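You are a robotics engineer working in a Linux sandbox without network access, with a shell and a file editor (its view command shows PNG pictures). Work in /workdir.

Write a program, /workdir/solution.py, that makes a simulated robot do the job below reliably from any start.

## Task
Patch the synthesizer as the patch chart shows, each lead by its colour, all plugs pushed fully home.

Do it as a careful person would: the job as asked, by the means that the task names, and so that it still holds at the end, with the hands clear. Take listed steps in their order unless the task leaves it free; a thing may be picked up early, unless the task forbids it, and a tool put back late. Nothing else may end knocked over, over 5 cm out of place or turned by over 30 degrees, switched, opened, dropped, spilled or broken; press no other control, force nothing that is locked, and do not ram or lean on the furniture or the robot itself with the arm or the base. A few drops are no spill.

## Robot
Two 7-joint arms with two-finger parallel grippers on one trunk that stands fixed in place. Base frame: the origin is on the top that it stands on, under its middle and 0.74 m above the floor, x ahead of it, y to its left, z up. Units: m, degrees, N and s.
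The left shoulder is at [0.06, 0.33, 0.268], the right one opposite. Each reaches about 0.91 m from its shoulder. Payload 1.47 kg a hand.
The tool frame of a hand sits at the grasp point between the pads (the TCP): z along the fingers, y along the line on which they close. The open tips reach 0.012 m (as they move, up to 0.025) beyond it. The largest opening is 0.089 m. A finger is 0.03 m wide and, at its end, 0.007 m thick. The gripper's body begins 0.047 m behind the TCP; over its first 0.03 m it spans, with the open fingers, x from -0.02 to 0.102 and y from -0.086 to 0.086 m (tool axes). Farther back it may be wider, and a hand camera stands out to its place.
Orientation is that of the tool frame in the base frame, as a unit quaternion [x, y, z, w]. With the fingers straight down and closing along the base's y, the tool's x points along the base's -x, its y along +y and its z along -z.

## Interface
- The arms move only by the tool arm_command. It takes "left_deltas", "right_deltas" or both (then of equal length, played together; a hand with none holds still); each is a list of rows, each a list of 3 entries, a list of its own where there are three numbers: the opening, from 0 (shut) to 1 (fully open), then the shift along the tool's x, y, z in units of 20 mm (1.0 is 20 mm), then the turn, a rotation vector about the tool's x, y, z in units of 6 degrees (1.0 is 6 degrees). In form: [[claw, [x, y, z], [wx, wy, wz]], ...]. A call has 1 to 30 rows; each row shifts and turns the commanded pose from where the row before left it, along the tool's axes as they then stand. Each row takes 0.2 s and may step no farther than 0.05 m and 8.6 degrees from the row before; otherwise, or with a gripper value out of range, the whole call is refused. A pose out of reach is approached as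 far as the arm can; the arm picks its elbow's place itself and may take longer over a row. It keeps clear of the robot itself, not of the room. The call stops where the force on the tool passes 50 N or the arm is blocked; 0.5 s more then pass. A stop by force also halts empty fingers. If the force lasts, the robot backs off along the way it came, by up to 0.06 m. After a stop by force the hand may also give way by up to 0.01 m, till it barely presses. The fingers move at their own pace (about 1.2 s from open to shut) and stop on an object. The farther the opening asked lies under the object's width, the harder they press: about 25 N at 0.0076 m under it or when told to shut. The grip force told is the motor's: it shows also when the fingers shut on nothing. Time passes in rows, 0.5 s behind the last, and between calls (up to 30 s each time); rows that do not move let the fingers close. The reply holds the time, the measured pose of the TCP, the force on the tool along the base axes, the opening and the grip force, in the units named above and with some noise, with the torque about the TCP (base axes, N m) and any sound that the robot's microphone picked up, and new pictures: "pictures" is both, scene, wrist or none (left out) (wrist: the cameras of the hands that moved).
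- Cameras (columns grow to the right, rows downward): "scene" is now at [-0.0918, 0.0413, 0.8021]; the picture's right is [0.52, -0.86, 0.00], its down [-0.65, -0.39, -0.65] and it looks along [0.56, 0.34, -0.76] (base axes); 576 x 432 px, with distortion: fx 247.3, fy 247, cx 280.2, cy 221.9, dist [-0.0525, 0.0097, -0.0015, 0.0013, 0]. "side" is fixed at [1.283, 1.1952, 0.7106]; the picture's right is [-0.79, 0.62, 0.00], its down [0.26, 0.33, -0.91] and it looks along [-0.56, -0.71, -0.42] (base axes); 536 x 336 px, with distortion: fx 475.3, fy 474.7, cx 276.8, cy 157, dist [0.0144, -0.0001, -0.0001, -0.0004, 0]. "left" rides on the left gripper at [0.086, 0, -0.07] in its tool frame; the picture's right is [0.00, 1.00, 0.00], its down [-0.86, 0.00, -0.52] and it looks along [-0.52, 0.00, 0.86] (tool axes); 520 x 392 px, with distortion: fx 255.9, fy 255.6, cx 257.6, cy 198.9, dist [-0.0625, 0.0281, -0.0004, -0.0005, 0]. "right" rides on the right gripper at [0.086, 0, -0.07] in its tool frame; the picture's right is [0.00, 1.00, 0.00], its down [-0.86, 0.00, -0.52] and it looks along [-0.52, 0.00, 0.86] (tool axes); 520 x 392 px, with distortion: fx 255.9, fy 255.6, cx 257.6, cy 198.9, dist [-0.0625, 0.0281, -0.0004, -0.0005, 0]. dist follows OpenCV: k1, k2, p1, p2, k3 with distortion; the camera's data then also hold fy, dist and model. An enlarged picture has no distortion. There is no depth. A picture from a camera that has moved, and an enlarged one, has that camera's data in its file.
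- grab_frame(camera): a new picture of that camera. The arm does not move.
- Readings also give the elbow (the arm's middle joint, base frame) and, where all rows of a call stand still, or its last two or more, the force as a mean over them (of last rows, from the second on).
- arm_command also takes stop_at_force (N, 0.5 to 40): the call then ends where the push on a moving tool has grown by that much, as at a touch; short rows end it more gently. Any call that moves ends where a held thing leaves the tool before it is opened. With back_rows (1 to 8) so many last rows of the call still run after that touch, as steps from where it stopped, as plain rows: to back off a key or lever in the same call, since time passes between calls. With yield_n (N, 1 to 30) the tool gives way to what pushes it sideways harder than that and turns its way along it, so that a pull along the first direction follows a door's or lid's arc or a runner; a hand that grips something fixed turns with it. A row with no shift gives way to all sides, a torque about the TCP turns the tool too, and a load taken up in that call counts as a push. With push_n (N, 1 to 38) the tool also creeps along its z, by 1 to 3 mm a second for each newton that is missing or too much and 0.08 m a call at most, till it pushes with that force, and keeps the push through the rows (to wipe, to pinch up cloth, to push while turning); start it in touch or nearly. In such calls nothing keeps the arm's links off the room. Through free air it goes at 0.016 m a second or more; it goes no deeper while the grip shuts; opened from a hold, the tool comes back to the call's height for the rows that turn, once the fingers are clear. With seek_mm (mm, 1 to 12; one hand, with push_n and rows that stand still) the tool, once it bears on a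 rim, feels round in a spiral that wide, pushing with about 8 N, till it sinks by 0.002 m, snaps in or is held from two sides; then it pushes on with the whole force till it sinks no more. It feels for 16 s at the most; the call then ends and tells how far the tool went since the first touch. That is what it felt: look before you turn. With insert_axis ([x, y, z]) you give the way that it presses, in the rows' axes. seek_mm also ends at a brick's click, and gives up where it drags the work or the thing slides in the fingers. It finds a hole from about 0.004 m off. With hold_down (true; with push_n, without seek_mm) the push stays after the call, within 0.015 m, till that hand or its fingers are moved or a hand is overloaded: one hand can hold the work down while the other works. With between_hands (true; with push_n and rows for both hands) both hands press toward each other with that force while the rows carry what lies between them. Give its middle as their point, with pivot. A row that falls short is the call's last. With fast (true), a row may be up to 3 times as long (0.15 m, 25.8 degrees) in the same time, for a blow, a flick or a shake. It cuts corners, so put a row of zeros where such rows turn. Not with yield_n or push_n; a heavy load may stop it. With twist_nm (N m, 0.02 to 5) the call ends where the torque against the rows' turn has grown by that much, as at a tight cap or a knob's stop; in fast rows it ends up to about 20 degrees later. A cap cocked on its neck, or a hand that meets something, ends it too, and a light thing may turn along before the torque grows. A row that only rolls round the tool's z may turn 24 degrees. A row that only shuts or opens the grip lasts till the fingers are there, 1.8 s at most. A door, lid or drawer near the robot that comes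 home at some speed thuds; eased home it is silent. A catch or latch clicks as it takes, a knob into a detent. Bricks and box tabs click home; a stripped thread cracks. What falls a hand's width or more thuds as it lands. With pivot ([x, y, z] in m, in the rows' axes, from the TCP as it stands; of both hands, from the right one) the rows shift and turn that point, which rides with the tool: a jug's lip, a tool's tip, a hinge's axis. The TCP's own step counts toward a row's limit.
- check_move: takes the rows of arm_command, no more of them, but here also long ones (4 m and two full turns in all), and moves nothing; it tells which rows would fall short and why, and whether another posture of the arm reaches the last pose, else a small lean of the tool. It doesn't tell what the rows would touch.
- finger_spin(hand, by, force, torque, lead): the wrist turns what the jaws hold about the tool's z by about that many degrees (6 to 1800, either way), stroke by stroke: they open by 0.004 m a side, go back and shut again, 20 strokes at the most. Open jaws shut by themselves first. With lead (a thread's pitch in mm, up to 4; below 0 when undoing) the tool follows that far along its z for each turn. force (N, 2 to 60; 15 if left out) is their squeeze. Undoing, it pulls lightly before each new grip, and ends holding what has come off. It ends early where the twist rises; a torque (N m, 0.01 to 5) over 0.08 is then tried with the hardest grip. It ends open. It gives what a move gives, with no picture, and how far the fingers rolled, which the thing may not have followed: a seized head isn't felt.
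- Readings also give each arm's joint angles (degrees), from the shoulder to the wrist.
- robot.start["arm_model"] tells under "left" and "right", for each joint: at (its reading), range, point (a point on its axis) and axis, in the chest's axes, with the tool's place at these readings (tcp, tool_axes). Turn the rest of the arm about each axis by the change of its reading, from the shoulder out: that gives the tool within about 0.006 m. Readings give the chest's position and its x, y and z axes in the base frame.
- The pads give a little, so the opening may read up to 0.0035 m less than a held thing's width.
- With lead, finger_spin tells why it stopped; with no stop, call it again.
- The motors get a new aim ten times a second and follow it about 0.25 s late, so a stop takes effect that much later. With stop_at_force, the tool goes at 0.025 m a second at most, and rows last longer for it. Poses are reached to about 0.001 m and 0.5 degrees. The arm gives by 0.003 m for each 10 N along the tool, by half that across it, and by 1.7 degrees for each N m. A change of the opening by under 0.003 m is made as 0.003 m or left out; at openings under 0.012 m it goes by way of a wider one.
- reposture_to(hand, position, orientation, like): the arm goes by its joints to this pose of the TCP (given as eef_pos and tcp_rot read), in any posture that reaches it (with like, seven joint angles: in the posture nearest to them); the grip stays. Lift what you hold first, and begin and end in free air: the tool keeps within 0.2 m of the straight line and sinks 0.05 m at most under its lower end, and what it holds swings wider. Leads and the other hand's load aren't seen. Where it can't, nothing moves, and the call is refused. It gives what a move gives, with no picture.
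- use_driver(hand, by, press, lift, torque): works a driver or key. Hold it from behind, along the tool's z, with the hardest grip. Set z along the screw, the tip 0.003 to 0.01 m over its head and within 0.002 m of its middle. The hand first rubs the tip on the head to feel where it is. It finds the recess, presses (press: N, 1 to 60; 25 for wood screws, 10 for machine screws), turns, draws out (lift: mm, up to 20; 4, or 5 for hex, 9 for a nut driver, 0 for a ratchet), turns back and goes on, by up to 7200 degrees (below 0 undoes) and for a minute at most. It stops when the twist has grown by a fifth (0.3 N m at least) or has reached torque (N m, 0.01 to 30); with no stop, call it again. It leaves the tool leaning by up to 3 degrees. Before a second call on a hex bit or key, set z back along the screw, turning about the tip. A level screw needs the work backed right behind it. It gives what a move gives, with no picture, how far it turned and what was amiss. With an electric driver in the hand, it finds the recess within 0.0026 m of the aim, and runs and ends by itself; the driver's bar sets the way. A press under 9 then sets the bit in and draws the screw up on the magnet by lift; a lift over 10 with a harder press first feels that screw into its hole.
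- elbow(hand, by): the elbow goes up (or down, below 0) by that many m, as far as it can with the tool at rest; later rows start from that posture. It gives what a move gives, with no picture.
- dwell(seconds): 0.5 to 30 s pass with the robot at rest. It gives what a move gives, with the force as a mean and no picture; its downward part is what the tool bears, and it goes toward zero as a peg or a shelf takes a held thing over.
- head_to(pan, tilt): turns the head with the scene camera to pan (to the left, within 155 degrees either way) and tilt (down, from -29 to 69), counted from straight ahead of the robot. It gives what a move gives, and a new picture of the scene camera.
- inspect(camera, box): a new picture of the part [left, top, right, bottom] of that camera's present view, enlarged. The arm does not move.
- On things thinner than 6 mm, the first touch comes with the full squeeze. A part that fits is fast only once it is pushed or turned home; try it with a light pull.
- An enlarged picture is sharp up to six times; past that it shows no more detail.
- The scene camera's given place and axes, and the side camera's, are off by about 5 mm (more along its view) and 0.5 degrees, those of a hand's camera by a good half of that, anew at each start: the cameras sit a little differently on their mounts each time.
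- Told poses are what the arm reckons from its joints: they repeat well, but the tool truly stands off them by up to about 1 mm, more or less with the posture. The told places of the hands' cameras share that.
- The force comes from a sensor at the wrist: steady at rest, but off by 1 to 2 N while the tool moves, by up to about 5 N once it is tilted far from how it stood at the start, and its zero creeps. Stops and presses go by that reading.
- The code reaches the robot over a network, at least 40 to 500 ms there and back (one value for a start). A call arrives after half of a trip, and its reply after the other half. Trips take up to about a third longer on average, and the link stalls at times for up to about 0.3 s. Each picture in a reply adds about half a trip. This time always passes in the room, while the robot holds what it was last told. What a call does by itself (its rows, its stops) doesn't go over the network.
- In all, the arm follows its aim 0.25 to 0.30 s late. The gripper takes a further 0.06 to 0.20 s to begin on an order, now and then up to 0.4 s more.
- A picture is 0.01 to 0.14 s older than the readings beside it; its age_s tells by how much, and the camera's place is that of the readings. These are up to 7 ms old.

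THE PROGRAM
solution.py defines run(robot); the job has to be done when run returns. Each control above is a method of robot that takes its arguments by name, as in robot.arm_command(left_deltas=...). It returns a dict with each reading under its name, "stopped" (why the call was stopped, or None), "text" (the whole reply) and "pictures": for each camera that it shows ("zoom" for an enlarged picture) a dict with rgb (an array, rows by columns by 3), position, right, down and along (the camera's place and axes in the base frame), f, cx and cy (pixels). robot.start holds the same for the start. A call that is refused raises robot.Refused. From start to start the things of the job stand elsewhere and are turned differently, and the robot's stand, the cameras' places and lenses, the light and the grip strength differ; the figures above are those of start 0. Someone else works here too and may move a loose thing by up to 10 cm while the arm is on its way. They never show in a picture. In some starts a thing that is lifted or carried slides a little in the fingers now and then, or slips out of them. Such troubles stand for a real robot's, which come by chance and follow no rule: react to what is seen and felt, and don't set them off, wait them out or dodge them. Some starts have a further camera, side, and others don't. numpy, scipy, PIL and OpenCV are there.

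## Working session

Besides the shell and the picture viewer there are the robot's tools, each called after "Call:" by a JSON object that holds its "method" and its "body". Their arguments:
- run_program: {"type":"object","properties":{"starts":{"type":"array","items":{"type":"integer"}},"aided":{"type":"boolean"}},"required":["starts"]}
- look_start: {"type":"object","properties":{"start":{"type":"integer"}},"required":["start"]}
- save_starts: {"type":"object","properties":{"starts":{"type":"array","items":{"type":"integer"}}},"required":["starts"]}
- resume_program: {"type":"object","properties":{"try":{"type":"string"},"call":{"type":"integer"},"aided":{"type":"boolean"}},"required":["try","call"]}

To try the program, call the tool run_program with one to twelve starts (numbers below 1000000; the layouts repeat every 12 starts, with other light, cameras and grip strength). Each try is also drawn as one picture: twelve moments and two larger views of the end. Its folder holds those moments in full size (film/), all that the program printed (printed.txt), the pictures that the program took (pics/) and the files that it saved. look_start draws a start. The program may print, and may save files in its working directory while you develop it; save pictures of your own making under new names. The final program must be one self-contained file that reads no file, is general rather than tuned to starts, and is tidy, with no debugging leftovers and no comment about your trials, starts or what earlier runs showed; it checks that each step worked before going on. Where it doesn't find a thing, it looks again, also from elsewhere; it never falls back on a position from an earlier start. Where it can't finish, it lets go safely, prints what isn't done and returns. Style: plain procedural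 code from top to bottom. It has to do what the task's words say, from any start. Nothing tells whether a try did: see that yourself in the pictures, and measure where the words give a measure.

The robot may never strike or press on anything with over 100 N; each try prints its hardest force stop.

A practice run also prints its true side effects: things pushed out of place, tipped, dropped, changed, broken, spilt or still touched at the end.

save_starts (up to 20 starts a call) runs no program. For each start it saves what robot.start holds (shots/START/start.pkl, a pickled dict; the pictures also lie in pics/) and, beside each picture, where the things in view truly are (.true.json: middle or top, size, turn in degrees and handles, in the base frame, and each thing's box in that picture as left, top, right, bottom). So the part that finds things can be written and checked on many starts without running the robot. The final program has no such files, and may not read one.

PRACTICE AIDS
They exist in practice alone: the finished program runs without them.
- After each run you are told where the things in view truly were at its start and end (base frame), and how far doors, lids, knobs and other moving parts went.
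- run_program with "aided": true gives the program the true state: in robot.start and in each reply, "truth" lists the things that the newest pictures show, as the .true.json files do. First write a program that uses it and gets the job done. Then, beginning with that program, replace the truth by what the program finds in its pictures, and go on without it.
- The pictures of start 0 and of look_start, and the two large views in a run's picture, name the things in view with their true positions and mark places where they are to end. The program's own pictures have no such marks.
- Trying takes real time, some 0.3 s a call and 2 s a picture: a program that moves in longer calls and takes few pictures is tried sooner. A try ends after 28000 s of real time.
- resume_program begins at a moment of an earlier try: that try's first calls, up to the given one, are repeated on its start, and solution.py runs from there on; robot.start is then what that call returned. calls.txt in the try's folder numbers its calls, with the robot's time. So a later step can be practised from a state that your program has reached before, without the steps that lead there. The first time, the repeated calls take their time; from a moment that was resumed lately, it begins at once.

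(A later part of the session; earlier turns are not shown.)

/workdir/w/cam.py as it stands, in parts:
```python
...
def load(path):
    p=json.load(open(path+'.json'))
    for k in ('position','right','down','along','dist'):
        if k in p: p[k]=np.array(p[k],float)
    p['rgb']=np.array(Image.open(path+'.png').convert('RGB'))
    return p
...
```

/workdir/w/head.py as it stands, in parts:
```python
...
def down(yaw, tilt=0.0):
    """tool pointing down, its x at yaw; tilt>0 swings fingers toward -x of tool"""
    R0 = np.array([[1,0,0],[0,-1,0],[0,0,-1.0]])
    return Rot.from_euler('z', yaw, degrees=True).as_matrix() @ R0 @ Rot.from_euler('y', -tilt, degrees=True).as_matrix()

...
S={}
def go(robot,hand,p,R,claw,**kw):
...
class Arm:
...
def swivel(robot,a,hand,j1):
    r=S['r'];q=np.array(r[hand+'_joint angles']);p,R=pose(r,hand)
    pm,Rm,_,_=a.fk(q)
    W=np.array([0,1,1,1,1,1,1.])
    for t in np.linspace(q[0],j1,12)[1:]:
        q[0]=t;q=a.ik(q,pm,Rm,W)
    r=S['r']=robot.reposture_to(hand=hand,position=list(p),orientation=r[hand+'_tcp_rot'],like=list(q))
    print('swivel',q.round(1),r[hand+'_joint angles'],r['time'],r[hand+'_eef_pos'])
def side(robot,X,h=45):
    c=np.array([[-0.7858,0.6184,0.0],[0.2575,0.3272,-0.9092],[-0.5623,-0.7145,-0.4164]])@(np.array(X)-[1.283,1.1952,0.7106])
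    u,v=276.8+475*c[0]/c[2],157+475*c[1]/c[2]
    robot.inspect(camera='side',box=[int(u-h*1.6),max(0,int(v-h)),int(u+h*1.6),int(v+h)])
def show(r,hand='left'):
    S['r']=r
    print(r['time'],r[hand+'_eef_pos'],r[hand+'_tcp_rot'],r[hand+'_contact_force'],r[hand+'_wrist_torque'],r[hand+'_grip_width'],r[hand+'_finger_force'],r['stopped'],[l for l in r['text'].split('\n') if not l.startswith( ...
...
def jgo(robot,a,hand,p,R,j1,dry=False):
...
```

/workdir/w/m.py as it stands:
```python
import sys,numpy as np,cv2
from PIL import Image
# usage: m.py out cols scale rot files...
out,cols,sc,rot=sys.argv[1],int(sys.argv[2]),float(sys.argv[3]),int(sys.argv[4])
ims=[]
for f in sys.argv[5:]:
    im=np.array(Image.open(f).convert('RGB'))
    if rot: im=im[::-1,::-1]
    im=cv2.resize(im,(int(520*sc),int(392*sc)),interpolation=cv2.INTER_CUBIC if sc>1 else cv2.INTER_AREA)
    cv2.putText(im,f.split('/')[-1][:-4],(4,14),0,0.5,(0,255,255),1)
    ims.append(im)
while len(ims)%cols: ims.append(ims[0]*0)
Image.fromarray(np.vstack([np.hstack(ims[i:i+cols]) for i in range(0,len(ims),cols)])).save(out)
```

View /workdir/start0/pics/000_scene.png

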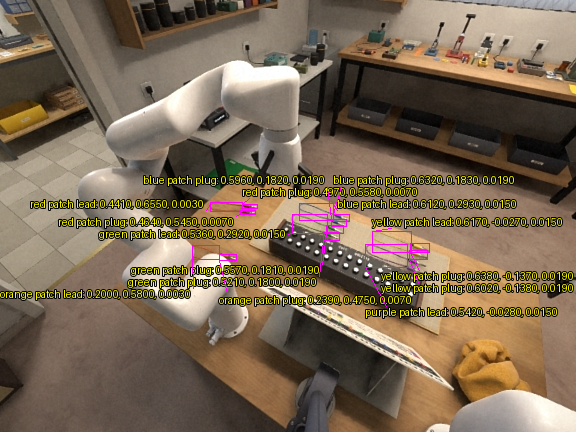

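View /workdir/start0/pics/000_side.png

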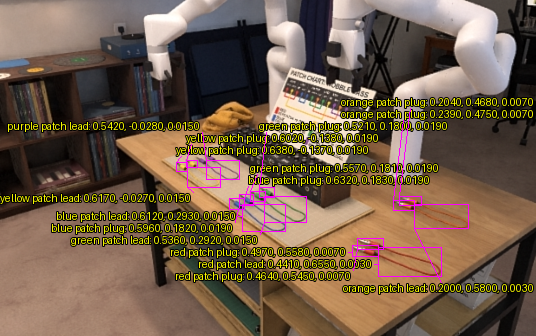

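```bash
cd /workdir; python3 w/m.py w/a.png 3 1.0 0 shots/{0,1,2,3,4,5}/pics/000_scene.png; python3 w/m.py w/b.png 3 1.0 0 shots/{6,7,8,9,10,11}/pics/000_scene.png; cat runs/007_start0/printed.txt | cut -c1-260; cat runs/007_start0/calls.txt | cut -c1-200; ls runs/007_start0/pics | head -100
```

```text
cmd [-1.2, 0.33, 0.79] [0.1, -0.92, 0.32]
47.8 [0.4827, 0.0451, 0.068] [1.0, 0.014, 0.004, 0.004] [13.1, -0.9, -2.8] [-0.01, -0.4, 0.06] 0.0141 25.2 None []
     R [0.3252, 0.0348, 0.0804] [-0.2, 0.4, -0.6] [51.9, 21.2, -18.6, 119.4, 10.2, 40.2, 28.4]
cmd [-1.2, 0.27, 0.46] [0.37, -0.36, 0.32]
48.8 [0.4821, 0.0446, 0.068] [1.0, 0.01, 0.003, -0.001] [15.3, -2.4, -4.0] [-0.07, -0.46, 0.13] 0.0141 25.0 None []
     R [0.3252, 0.0348, 0.0804] [-0.4, 0.6, -0.2] [52.1, 21.4, -18.6, 119.1, 9.8, 40.7, 28.4]
cmd [-1.2, 0.16, 0.6] [-0.09, -0.28, -0.04]
49.7 [0.482, 0.0446, 0.0676] [1.0, 0.011, -0.001, -0.002] [16.3, -1.0, -2.5] [-0.04, -0.53, 0.05] 0.0141 24.8 None []
     R [0.3251, 0.0348, 0.0804] [-0.2, 0.6, -0.6] [51.9, 21.7, -18.5, 118.5, 10.0, 41.5, 28.3]
cmd [-1.2, -0.01, 0.18] [-0.18, 0.09, 0.05]
50.6 [0.4812, 0.045, 0.0679] [1.0, 0.012, 0.004, 0.003] [18.3, -1.4, -2.8] [-0.04, -0.49, 0.09] 0.0141 24.9 None []
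     R [0.3251, 0.0348, 0.0804] [-1.0, 0.5, 0.0] [51.9, 21.1, -18.5, 119.5, 10.2, 40.3, 28.3]
cmd [-1.2, 0.3, 0.4] [0.28, -0.36, 0.14]
51.5 [0.4812, 0.0447, 0.0676] [1.0, 0.01, 0.001, 0.002] [19.0, -2.1, -3.7] [-0.03, -0.59, 0.12] 0.0141 24.8 None []
     R [0.3251, 0.0348, 0.0804] [-0.9, 0.7, -0.4] [51.8, 21.3, -18.3, 119.1, 10.2, 40.9, 28.0]
cmd [-1.2, 0.2, 0.32] [0.18, -0.09, -0.04]
52.4 [0.4787, 0.0445, 0.0676] [1.0, 0.01, -0.001, -0.002] [16.9, -0.5, -2.9] [0.0, -0.5, 0.04] 0.0141 24.7 None []
     R [0.3251, 0.0348, 0.0804] [-1.6, -0.1, 0.5] [52.1, 21.2, -18.4, 119.2, 9.8, 41.3, 28.5]
cmd [-1.2, -0.08, 0.23] [-0.18, 0.09, -0.04]
53.4 [0.477, 0.0446, 0.0677] [1.0, 0.01, -0.002, -0.003] [16.5, -1.0, -2.9] [-0.04, -0.52, 0.07] 0.0141 25.0 None []
     R [0.325, 0.0348, 0.0804] [-1.3, 0.3, 0.1] [52.2, 21.1, -18.4, 119.4, 9.7, 41.2, 28.7]
cmd [-1.2, 0.06, 0.29] [-0.28, 0.18, -0.04]
54.3 [0.4762, 0.0446, 0.0678] [1.0, 0.01, 0.0, 0.001] [15.7, 0.5, 0.3] [0.0, -0.34, 0.0] 0.0141 24.5 None []
     R [0.325, 0.0348, 0.0804] [-1.6, 0.3, -0.1] [52.2, 20.7, -18.3, 120.0, 9.9, 40.6, 28.5]
cmd [-1.2, -0.11, -0.04] [0.09, 0.0, -0.04]
55.3 [0.4742, 0.0444, 0.0678] [1.0, 0.01, 0.0, 0.001] [15.8, -0.7, -0.2] [-0.02, -0.35, 0.05] 0.0141 24.4 None []
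     R [0.325, 0.0348, 0.0804] [-1.4, 0.4, -0.4] [52.3, 20.5, -18.3, 120.3, 9.9, 40.5, 28.6]
cmd [-1.2, -0.06, 0.02] [0.09, 0.0, -0.04]
56.2 [0.4739, 0.0442, 0.0678] [1.0, 0.009, -0.002, -0.003] [15.2, 0.2, 0.1] [0.0, -0.36, -0.02] 0.0141 25.4 None []
     R [0.325, 0.0348, 0.0804] [-1.5, 0.5, -0.3] [52.4, 20.7, -18.4, 119.9, 9.5, 41.1, 29.0]
cmd [-1.2, -0.29, -0.01] [-0.28, 0.18, -0.13]
57.1 [0.4725, 0.0446, 0.0681] [1.0, 0.01, 0.0, 0.001] [15.5, -0.4, 0.2] [0.01, -0.32, 0.04] 0.0141 25.2 None ['heard: snap']
     R [0.325, 0.0348, 0.0804] [-1.6, 0.5, -0.6] [52.4, 20.2, -18.3, 120.7, 9.8, 40.4, 28.8]
cmd [-1.2, 0.04, 0.16] [0.09, 0.0, -0.04]
58.1 [0.4718, 0.0447, 0.068] [1.0, 0.01, 0.0, 0.002] [15.8, -1.1, -0.5] [-0.03, -0.33, 0.06] 0.0141 24.9 None []
     R [0.3249, 0.0348, 0.0804] [-1.9, 0.4, -0.3] [52.4, 20.1, -18.3, 120.9, 9.8, 40.2, 28.9]
cmd [-1.2, 0.19, 0.18] [0.18, 0.0, -0.04]
59.1 [0.4713, 0.0446, 0.0681] [1.0, 0.011, 0.002, -0.001] [19.3, -1.0, -2.0] [-0.05, -0.46, -0.01] 0.0141 24.8 None []
     R [0.3249, 0.0348, 0.0804] [-2.3, 0.0, 0.2] [52.7, 20.0, -18.4, 121.0, 9.3, 40.1, 29.4]
cmd [-1.2, 0.14, 0.42] [-0.09, -0.18, 0.05]
60.0 [0.4712, 0.0444, 0.0679] [1.0, 0.01, 0.003, 0.001] [18.9, 0.6, 0.3] [0.04, -0.5, -0.05] 0.0141 24.7 None []
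     R [0.3249, 0.0348, 0.0804] [-2.4, 0.2, 0.5] [52.7, 19.9, -18.4, 121.2, 9.5, 40.0, 29.3]
cmd [-1.2, -0.17, 0.02] [0.09, -0.27, -0.04]
61.0 [0.4712, 0.0444, 0.068] [1.0, 0.011, 0.002, 0.001] [21.8, -0.8, -1.6] [-0.02, -0.6, -0.03] 0.0141 24.9 None []
     R [0.3249, 0.0348, 0.0804] [-2.1, 0.2, -0.1] [52.6, 19.9, -18.3, 121.2, 9.5, 40.0, 29.3]
cmd [-1.2, 0.0, 0.31] [0.09, -0.18, 0.05]
61.9 [0.4703, 0.0446, 0.0682] [1.0, 0.011, 0.003, 0.002] [23.7, -1.8, -2.4] [-0.06, -0.58, -0.02] 0.0141 25.2 None []
     R [0.3244, 0.0348, 0.0804] [-3.2, 0.3, -0.2] [52.7, 19.7, -18.3, 121.4, 9.6, 39.8, 29.3]
cmd [-1.2, 0.26, 0.53] [0.19, -0.27, 0.05]
62.8 [0.4702, 0.0445, 0.0682] [1.0, 0.011, 0.003, 0.0] [24.9, -2.2, -3.4] [-0.07, -0.64, -0.06] 0.0141 24.6 None []
     R [0.3243, 0.0348, 0.0804] [-3.7, 0.0, 0.2] [52.8, 19.8, -18.4, 121.2, 9.3, 40.0, 29.7]
cmd [-1.2, 0.25, 0.65] [0.0, -0.27, 0.05]
63.7 [0.4699, 0.0444, 0.0682] [1.0, 0.012, -0.001, -0.002] [25.3, -1.0, -1.5] [-0.03, -0.7, -0.09] 0.0141 25.0 None []
     R [0.324, 0.0347, 0.0806] [-4.6, -0.8, 0.6] [52.7, 20.0, -18.3, 120.9, 9.4, 40.6, 29.6]
cmd [-1.2, 0.05, 0.42] [-0.18, 0.09, 0.14]
64.7 [0.4691, 0.0444, 0.0685] [1.0, 0.01, -0.002, 0.002] [26.9, -1.9, -2.4] [-0.04, -0.64, -0.02] 0.0141 25.0 None []
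     R [0.3231, 0.0348, 0.0804] [-5.8, -0.7, 1.2] [52.5, 19.8, -18.1, 121.1, 9.8, 40.4, 28.9]
cmd [-1.2, 0.17, 0.71] [0.18, 0.19, -0.04]
65.7 [0.469, 0.0443, 0.0685] [1.0, 0.01, -0.002, 0.0] [27.7, -1.5, -1.3] [-0.07, -0.57, -0.08] 0.0141 25.3 None []
     R [0.3231, 0.0349, 0.0804] [-6.0, -0.7, 1.1] [52.6, 19.9, -18.2, 121.1, 9.6, 40.5, 29.2]
cmd [-1.2, 0.07, 0.58] [-0.0, 0.18, -0.04]
66.6 [0.4688, 0.0444, 0.0685] [1.0, 0.011, 0.0, 0.001] [28.2, -0.5, 0.7] [0.01, -0.47, -0.13] 0.0141 24.8 None []
     R [0.3231, 0.0349, 0.0804] [-6.2, -0.8, 1.1] [52.6, 19.7, -18.2, 121.3, 9.6, 40.2, 29.4]
cmd [-1.2, 0.01, 0.34] [0.09, 0.0, 0.05]
67.5 [0.4682, 0.0443, 0.0684] [1.0, 0.009, 0.003, 0.0] [29.9, -1.5, -1.0] [-0.06, -0.6, -0.06] 0.0141 24.7 None []
     R [0.3228, 0.0349, 0.0804] [-6.3, -0.6, 1.3] [52.9, 19.5, -18.3, 121.8, 9.1, 39.7, 29.7]
cmd [-1.2, 0.08, 0.48] [0.0, -0.27, -0.13]
68.4 [0.4669, 0.0439, 0.0683] [1.0, 0.01, 0.003, 0.001] [29.9, -0.7, -0.6] [-0.03, -0.63, -0.14] 0.0141 24.9 None []
     R [0.3221, 0.035, 0.0802] [-7.5, -1.1, 1.7] [53.0, 19.4, -18.2, 121.9, 9.2, 39.7, 29.8]
cmd [-1.2, -0.24, 0.37] [0.09, -0.27, -0.04]
69.3 [0.4664, 0.0437, 0.0682] [1.0, 0.011, 0.0, -0.003] [30.5, -0.7, 0.6] [0.04, -0.67, -0.19] 0.0141 24.8 None []
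     R [0.3221, 0.035, 0.0802] [-7.6, -1.0, 1.7] [53.0, 19.6, -18.3, 121.5, 9.0, 40.4, 30.0]
71.0 [0.4671, 0.0436, 0.0673] [1.0, 0.007, -0.016, -0.008] [2.7, 4.6, 13.3] [0.08, -0.18, -0.08] 0.0141 25.1 None []
73.0 [0.4671, 0.0436, 0.0674] [1.0, 0.007, -0.015, -0.008] [0.0, 0.0, -0.1] [0.0, 0.0, 0.0] 0.0195 0.1 None []
74.0 [0.4664, 0.0428, 0.0883] [1.0, 0.006, -0.024, -0.008] [-0.4, -0.2, 0.2] [0.03, -0.06, 0.0] 0.0195 0.0 None []
74.50859236717224
1 1.3 s reposture_to
2 4.4 s arm_command
3 7.5 s arm_command
4 8.5 s reposture_to
5 11.6 s arm_command
6 12.7 s arm_command
7 14.7 s arm_command
8 15.8 s arm_command
9 17.3 s arm_command
10 17.6 s inspect
11 17.9 s inspect
12 19.2 s arm_command
13 19.5 s inspect
14 19.8 s inspect
15 23.0 s arm_command
16 24.3 s arm_command
17 24.6 s inspect
18 26.8 s arm_command
19 29.2 s reposture_to
20 31.5 s reposture_to
21 34.1 s reposture_to
22 35.7 s reposture_to
23 36.9 s arm_command
24 38.9 s arm_command
25 39.3 s inspect
26 40.4 s arm_command
27 41.3 s arm_command
28 42.2 s arm_command
29 43.1 s arm_command
30 44.0 s arm_command
31 45.0 s arm_command
32 45.9 s arm_command
33 46.9 s arm_command
34 47.8 s arm_command
35 48.8 s arm_command
36 49.7 s arm_command
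37 50.6 s arm_command
38 51.5 s arm_command
39 52.4 s arm_command
40 53.4 s arm_command
41 54.3 s arm_command
42 55.3 s arm_command
43 56.2 s arm_command
44 57.1 s arm_command
45 58.1 s arm_command
46 59.1 s arm_command
47 60.0 s arm_command
48 61.0 s arm_command
49 61.9 s arm_command
50 62.8 s arm_command
51 63.7 s arm_command
52 64.7 s arm_command
53 65.7 s arm_command
54 66.6 s arm_command
55 67.5 s arm_command
56 68.4 s arm_command
57 69.3 s arm_command
58 69.6 s inspect
59 70.0 s inspect
60 71.0 s arm_command
61 73.0 s arm_command
62 74.0 s arm_command
63 74.2 s inspect
64 74.5 s inspect
073_zoom.json
073_zoom.png
074_zoom.json
074_zoom.png
079_zoom.json
079_zoom.png
080_zoom.json
080_zoom.png
```

View /workdir/w/a.png

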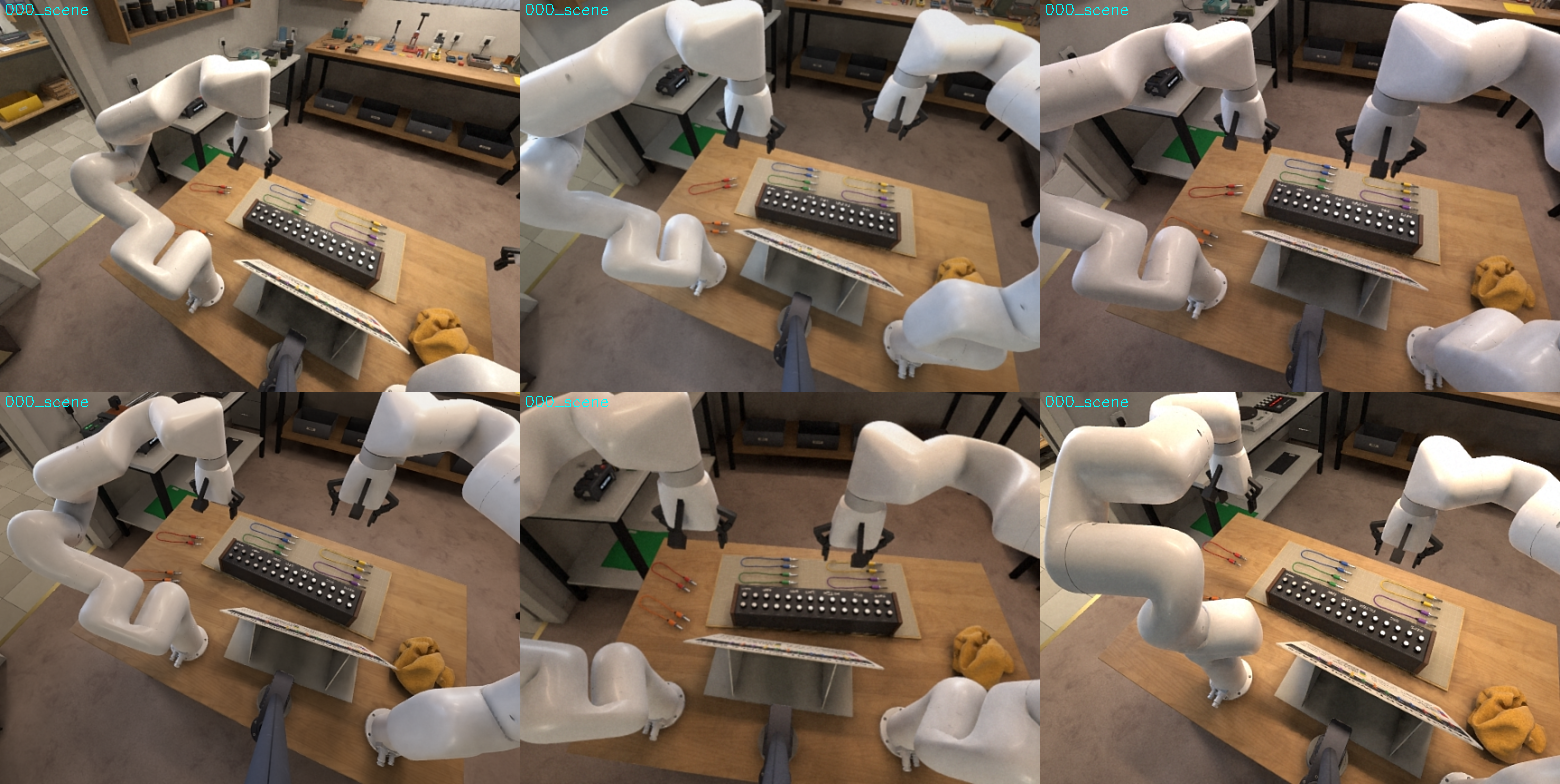

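View /workdir/w/b.png

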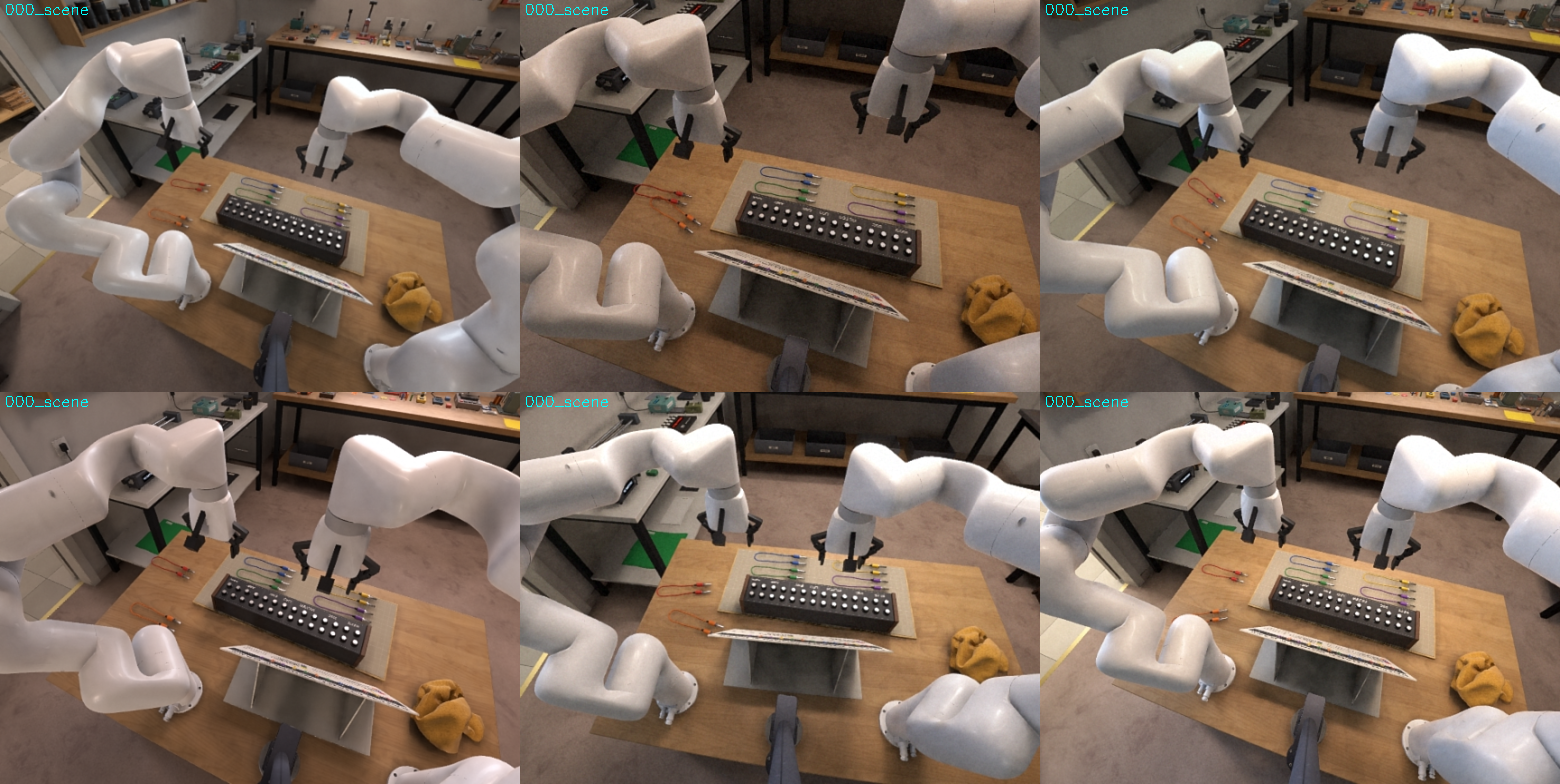

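View /workdir/runs/007_start0/film.png

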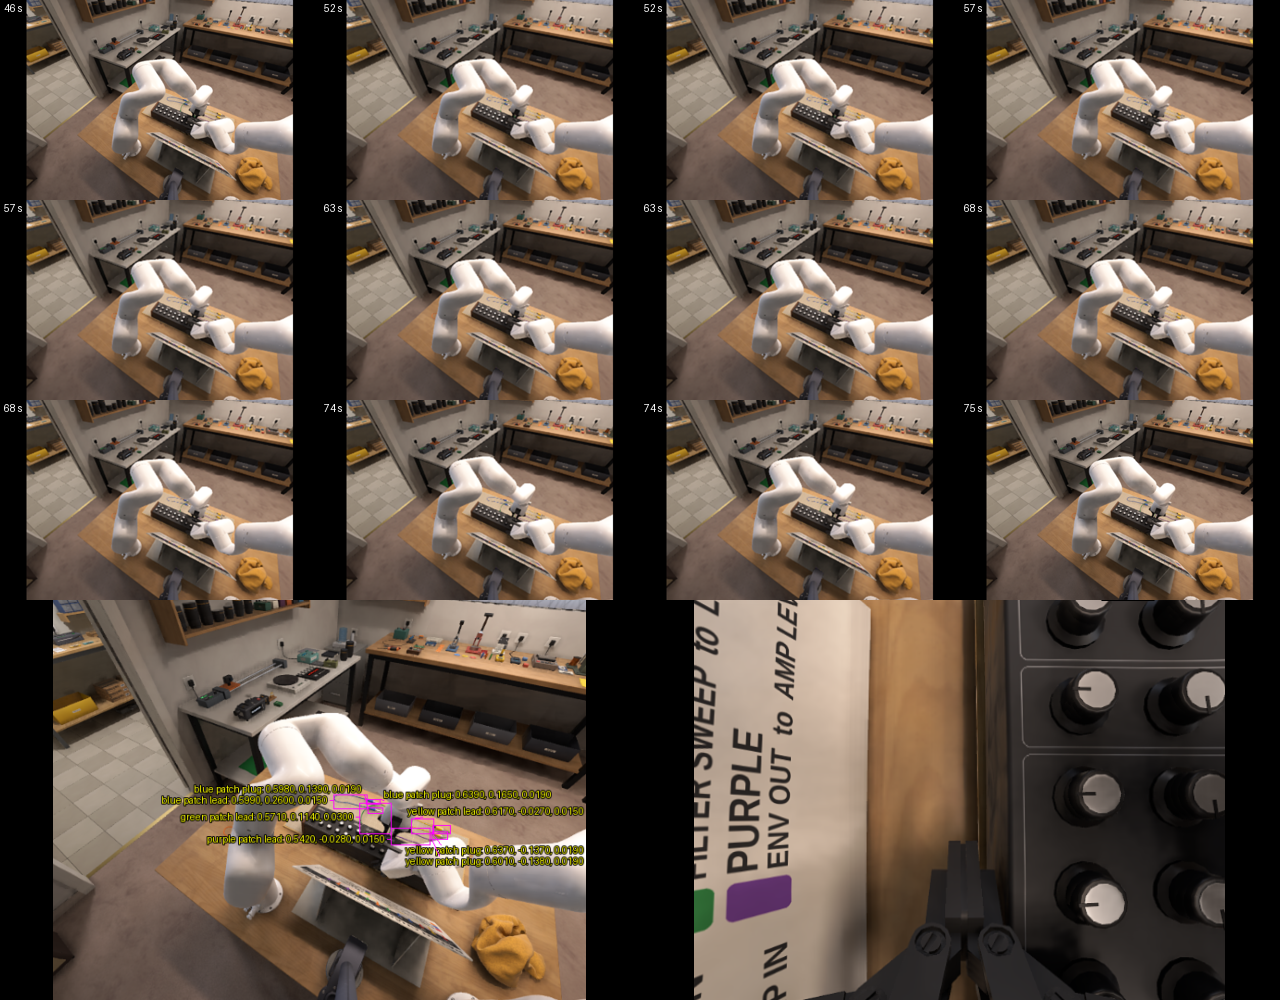

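```bash
cd /workdir; for d in runs/00*; do echo $d; ls $d/pics | grep png | tr '\n' ' '; echo; done; python3 -c "
import pickle
s=pickle.load(open('shots/0/start.pkl','rb'))
for k,v in s.items():
    if k!='pictures': print(k, str(v)[:1500])
for k,v in s['pictures'].items(): print(k,{a:b for a,b in v.items() if a!='rgb'})
"
```

```text
runs/002_start0
000_left.png 000_right.png 000_scene.png 000_side.png 002_left.png 004_left.png 004_scene.png 005_zoom.png 006_zoom.png 007_left.png 007_scene.png 008_zoom.png 009_left.png 009_scene.png 010_left.png 010_scene.png 011_zoom.png 012_left.png 013_right.png 015_right.png 
runs/003_start0
000_left.png 000_right.png 000_scene.png 000_side.png 006_left.png 007_left.png 009_left.png 011_left.png 012_zoom.png 013_zoom.png 015_left.png 016_zoom.png 017_zoom.png 018_left.png 020_left.png 021_zoom.png 022_zoom.png 023_zoom.png 041_zoom.png 042_zoom.png 043_left.png 045_left.png 046_left.png 046_scene.png 047_zoom.png 
runs/004_start0
022_zoom.png 026_zoom.png 027_zoom.png 029_zoom.png 030_zoom.png 034_zoom.png 035_zoom.png 
runs/005_start0
023_zoom.png 030_right.png 030_scene.png 031_right.png 031_scene.png 032_zoom.png 057_zoom.png 058_zoom.png 062_zoom.png 063_zoom.png 
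runs/006_start0
049_zoom.png 050_zoom.png 053_zoom.png 071_zoom.png 072_zoom.png 076_zoom.png 077_zoom.png 
runs/007_start0
073_zoom.png 074_zoom.png 079_zoom.png 080_zoom.png 
stopped None
text time: 0.0
left_eef_pos: [0.3475, 0.3062, 0.3537]
left_tcp_rot: [0.0, 1.0, 0.0, 0.0]
left_contact_force: [0.1, 0.1, 0.1]
left_wrist_torque: [-0.01, 0.02, 0.0]
left_grip_width: 0.0888
left_finger_force: 0.0
left_joint angles: [84.9, -63.3, -39.8, 124.7, -36.9, 107.9, -128.7]
left_elbow: [0.072, 0.5759, 0.4363]
right_eef_pos: [0.5204, -0.4978, 0.1797]
right_tcp_rot: [-0.003, 1.0, -0.002, -0.001]
right_contact_force: [0.0, -0.2, 0.2]
right_wrist_torque: [0.02, 0.01, 0.0]
right_grip_width: 0.0888
right_finger_force: 0.1
right_joint angles: [2.7, 7.3, -23.5, 117.2, 3.2, 56.2, 157.4]
right_elbow: [0.146, -0.3471, 0.5531]
chest position: [-0.0001, -0.0001, 0.2681]
chest axes: [[1.0, 0.0, 0.0], [0.0, 1.0, 0.0], [0.0, 0.0, 1.0]]
head pan, tilt: [31.2, 49.5]
time 0.0
left_eef_pos [0.3475, 0.3062, 0.3537]
left_tcp_rot [0.0, 1.0, 0.0, 0.0]
left_contact_force [0.1, 0.1, 0.1]
left_wrist_torque [-0.01, 0.02, 0.0]
left_grip_width 0.0888
left_finger_force 0.0
left_joint angles [84.9, -63.3, -39.8, 124.7, -36.9, 107.9, -128.7]
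left_elbow [0.072, 0.5759, 0.4363]
right_eef_pos [0.5204, -0.4978, 0.1797]
right_tcp_rot [-0.003, 1.0, -0.002, -0.001]
right_contact_force [0.0, -0.2, 0.2]
right_wrist_torque [0.02, 0.01, 0.0]
right_grip_width 0.0888
right_finger_force 0.1
right_joint angles [2.7, 7.3, -23.5, 117.2, 3.2, 56.2, 157.4]
right_elbow [0.146, -0.3471, 0.5531]
chest position [-0.0001, -0.0001, 0.2681]
chest axes [[1.0, 0.0, 0.0], [0.0, 1.0, 0.0], [0.0, 0.0, 1.0]]
head pan, tilt [31.2, 49.5]
arm_model {'left': {'at': [84.85, -63.28, -39.79, 124.67, -36.92, 107.94, -128.7], 'range': [[-175.0, 175.0], [-116.0, 118.0], [-175.0, 175.0], [-3.0, 181.0], [-175.0, 175.0], [-95.0, 178.0], [-175.0, 175.0]], 'point': [[0.06, 0.33, 0.0], [0.06, 0.33, 0.0], [0.0365, 0.5907, 0.1318], [0.0716, 0.5756, 0.1678], [0.2998, 0.3656, 0.3324], [0.2998, 0.3656, 0.3324], [0.3474, 0.3062, 0.2355]], 'axis': [[0.0, 0.0, -1.0], [0.996, 0.0897, 0.0], [0.0801, -0.8896, -0.4496], [0.7395, 0.3555, -0.5716], [-0.5953, 0.7419, -0.3087], [0.78, 0.6257, -0.0003], [-0.0003, 0.0008, 1.0]], 'slides': [False, False, False, False, False, False, False], 'tcp': [0.3475, 0.3061, 0.0857], 'tool_axes': [[-1.0, -0.0007, -0.0003], [-0.0007, 1.0, -0.0008], [0.0003, -0.0008, -1.0]]}, 'right': {'at': [2.73, 7.29, -23.47, 117.16, 3.23, 56.16, 157.38], 'range': [[-175.0, 175.0], [-116.0, 118.0], [-175.0, 175.0], [-3.0, 181.0], [-175.0, 175.0], [-95.0, 178.0], [-175.0, 175.0]], 'point': [[0.06, -0.33, 0.0], [0.06, -0.33, 0.0], [0.0972, -0.3282, 0.2907], [0.1459, -0.3468, 0.2846], [0.4503, -0.4679, 0.1583], [0.4503, -0.4679, 0.1583], [0.5205, -0.4972, 0.0613]], 'axis': [[0.0, 0.0, 1.0], [-0.0477, 0.9989, 0.0], [0.1268, 0.0061, 0.9919], [0.3509, 0.9351, -0.0506], [0.7676, -0.3181, -0.5564], [0.3805, 0.9248, -0.0038], [-0.0009, -0.0037, -1.0]], 'slides':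 [False, False, False, False, False, False, False], 'tcp': [0.5204, -0.4977, -0.0885], 'tool_axes': [[-1.0, -0.0045, 0.0009], [-0.0045, 1.0, -0.0037], [-0.0009, -0.0037, -1.0]]}}
scene {'position': array([-0.0918,  0.0413,  0.8021]), 'right': array([ 0.5178, -0.8555,  0.    ]), 'down': array([-0.6502, -0.3936, -0.6499]), 'along': array([ 0.5559,  0.3365, -0.7601]), 'f': 247.3, 'cx': 280.2, 'cy': 221.9, 'fy': 247.0, 'dist': array([-0.0525,  0.0097, -0.0015,  0.0013,  0.    ]), 'model': 'radial', 'age_s': 0.034}
right {'position': array([ 0.4345, -0.4984,  0.2493]), 'right': array([-0.0037,  1.    , -0.0032]), 'down': array([0.8557, 0.0049, 0.5175]), 'along': array([ 0.5175, -0.0009, -0.8557]), 'f': 255.9, 'cx': 257.6, 'cy': 198.9, 'fy': 255.6, 'dist': array([-0.0625,  0.0281, -0.0004, -0.0005,  0.    ]), 'model': 'radial', 'age_s': 0.023}
left {'position': array([0.262 , 0.3067, 0.4234]), 'right': array([4.e-04, 1.e+00, 2.e-04]), 'down': array([ 8.551e-01, -4.000e-04,  5.185e-01]), 'along': array([ 0.5185, -0.    , -0.8551]), 'f': 255.9, 'cx': 257.6, 'cy': 198.9, 'fy': 255.6, 'dist': array([-0.0625,  0.0281, -0.0004, -0.0005,  0.    ]), 'model': 'radial', 'age_s': 0.029}
side {'position': array([1.283 , 1.1952, 0.7106]), 'right': array([-0.7858,  0.6184,  0.    ]), 'down': array([ 0.2575,  0.3272, -0.9092]), 'along': array([-0.5623, -0.7145, -0.4164]), 'f': 475.3, 'cx': 276.8, 'cy': 157.0, 'fy': 474.7, 'dist': array([ 0.0144, -0.0001, -0.0001, -0.0004,  0.    ]), 'model': 'radial', 'age_s': 0.104}
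```

```bash
cd /workdir; P=runs/002_start0/pics; python3 w/m.py w/a.png 3 1.0 1 $P/{002_left,004_left,005_zoom,006_zoom,007_left,008_zoom,009_left,010_left,011_zoom}.png; P=runs/003_start0/pics; python3 w/m.py w/b.png 3 1.0 1 $P/{009_left,011_left,012_zoom,015_left,016_zoom,018_left,020_left,021_zoom,046_left}.png; cat runs/003_start0/printed.txt | cut -c1-220 | head -20
```

```text
swivel [  65.   -50.9  -35.1  126.6  -26.7   97.6 -142.8] [63.6, -50.0, -34.6, 126.7, -26.0, 97.0, -143.6] 1.3 [0.3475, 0.3055, 0.3532] 0, 0.0, -0.01]
right_grip_width: 0.0888
right_finger_force: 0.1
right_joint angles: [2.7, 7.3, -23.5, 117.2, 3.2, 56.2, 157.4]
right_elbow: [0.146, -0.3471, 0.5531]
chest position: [-0.0001, -0.0001, 0.2681]
chest axes: [[1.0, 0.0, 0.0], [0.0, 1.0, 0.0], [0.0, 0.0, 1.0]]
head pan, tilt: [31.2, 49.5]
go left [0.45 0.3  0.3 ] err [0.2 0.8 1.2] [-0.32  0.16  0.  ] None [47.8, -21.7, -36.9, 121.6, -13.0, 76.6, -74.0] [-0.1, 0.1, 0.2] 0.0888 4.4
go left [0.55 0.2  0.2 ] err [ 0.4 -0.4  0. ] [0.23 0.23 0.  ] None [44.0, 9.8, -30.7, 111.3, 5.5, 60.2, 10.9] [-0.2, 0.0, 0.1] 0.0269 7.5
swivel [ 45.    9.9 -31.8 111.3   5.7  60.2  10.7] [44.0, 9.7, -30.7, 111.4, 5.5, 60.1, 10.7] 8.5 [0.55, 0.1996, 0.1999] 1, 0.0, -0.01]
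right_grip_width: 0.0888
right_finger_force: 0.0
right_joint angles: [2.7, 7.3, -23.5, 117.2, 3.2, 56.2, 157.4]
right_elbow: [0.146, -0.3471, 0.5531]
chest position: [-0.0001, -0.0001, 0.2681]
chest axes: [[1.0, 0.0, 0.0], [0.0, 1.0, 0.0], [0.0, 0.0, 1.0]]
head pan, tilt: [31.2, 49.5]
go left [0.557 0.197 0.08 ] err [0.2 0.7 0.2] [-0.24  0.08 -0.46] None [51.6, 25.1, -38.9, 116.7, 21.8, 45.2, 91.3] [0.1, 0.1, 0.2] 0.0269 11.6
go left [0.557 0.197 0.045] err [0.4 0.3 0.3] [ 0.16 -0.16  0.11] None [48.8, 29.3, -35.5, 116.8, 25.7, 41.7, 88.1] [-0.2, 0.2, 0.2] 0.0269 12.7
```

View /workdir/w/a.png

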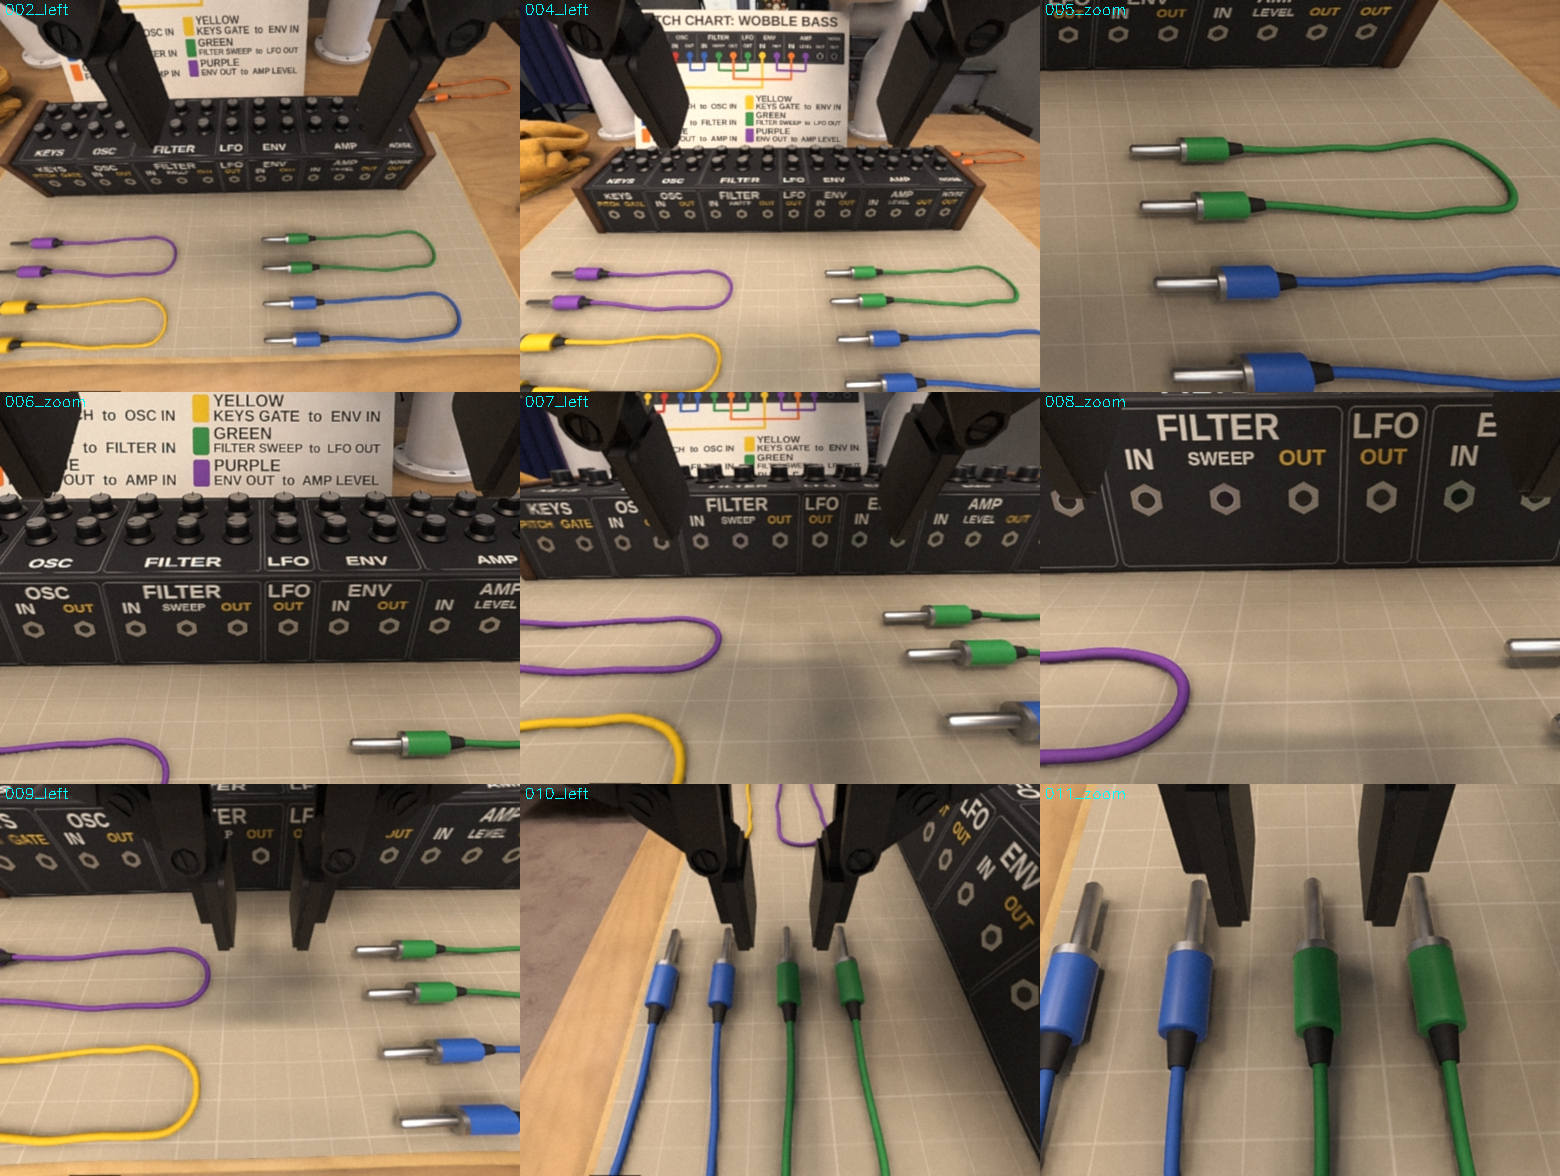

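View /workdir/w/b.png

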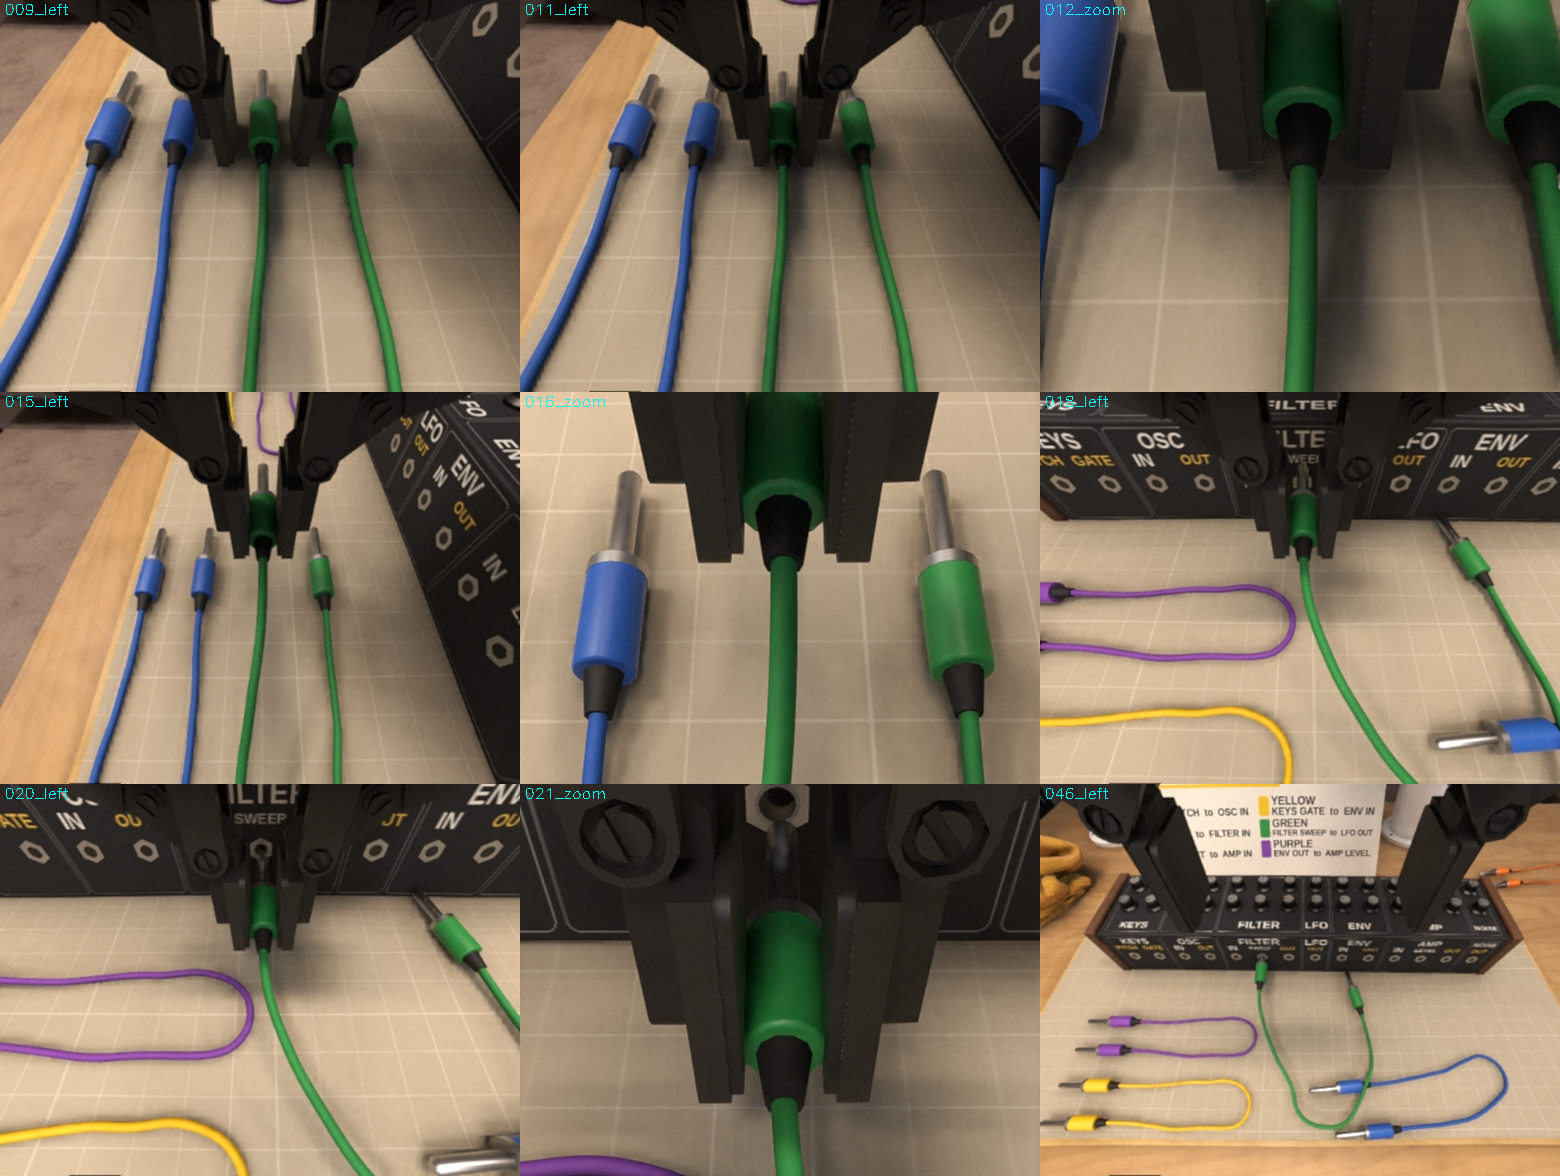

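```bash
cd /workdir; cat w/head.py > solution.py; cat >> solution.py <<'E'
def tr(r,name='green'):
    print('   T',[(t['name'],t.get('middle',t.get('top')),t.get('turn')) for t in r.get('truth',[]) if name in t['name']])
def run(robot):
    S['r']=robot.start; t0=time.time()
    a=Arm(robot.start,'left')
    print(robot.start.get('truth',[])[:2])
    has='side' in robot.start['pictures']
    def look(X,h=80):
        r=robot.grab_frame(camera='scene'); tr(r)
        if has: side(robot,X,h)
    swivel(robot,a,'left',65)
    go(robot,'left',[0.45,0.3,0.3],down(180-80),0.3)
    jgo(robot,a,'left',[0.557,0.197,0.15],down(90),45)
    go(robot,'left',[0.557,0.197,0.039],down(90),0.3)
    show(robot.arm_command(left_deltas=[[0,Z,Z]]))
    for z in (0.10,0.18,0.28):
        go(robot,'left',[0.557,0.197,z],down(90),0); look([0.557,0.25,z-0.08])
    robot.dwell(seconds=2); look([0.557,0.25,0.2])
    jgo(robot,a,'left',[0.55,0.045,0.28],down(0),45); look([0.6,0.045,0.2])
    robot.grab_frame(camera='left')
    for z in (0.18,0.12,0.068):
        go(robot,'left',[0.55,0.045,z],down(0),0); look([0.6,0.045,z-0.03])
        robot.grab_frame(camera='left')
    go(robot,'left',[0.506,0.045,0.068],down(0),0); look([0.55,0.045,0.04])
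    robot.grab_frame(camera='left')
    print(time.time()-t0)
E
```

```text
(no output)
```

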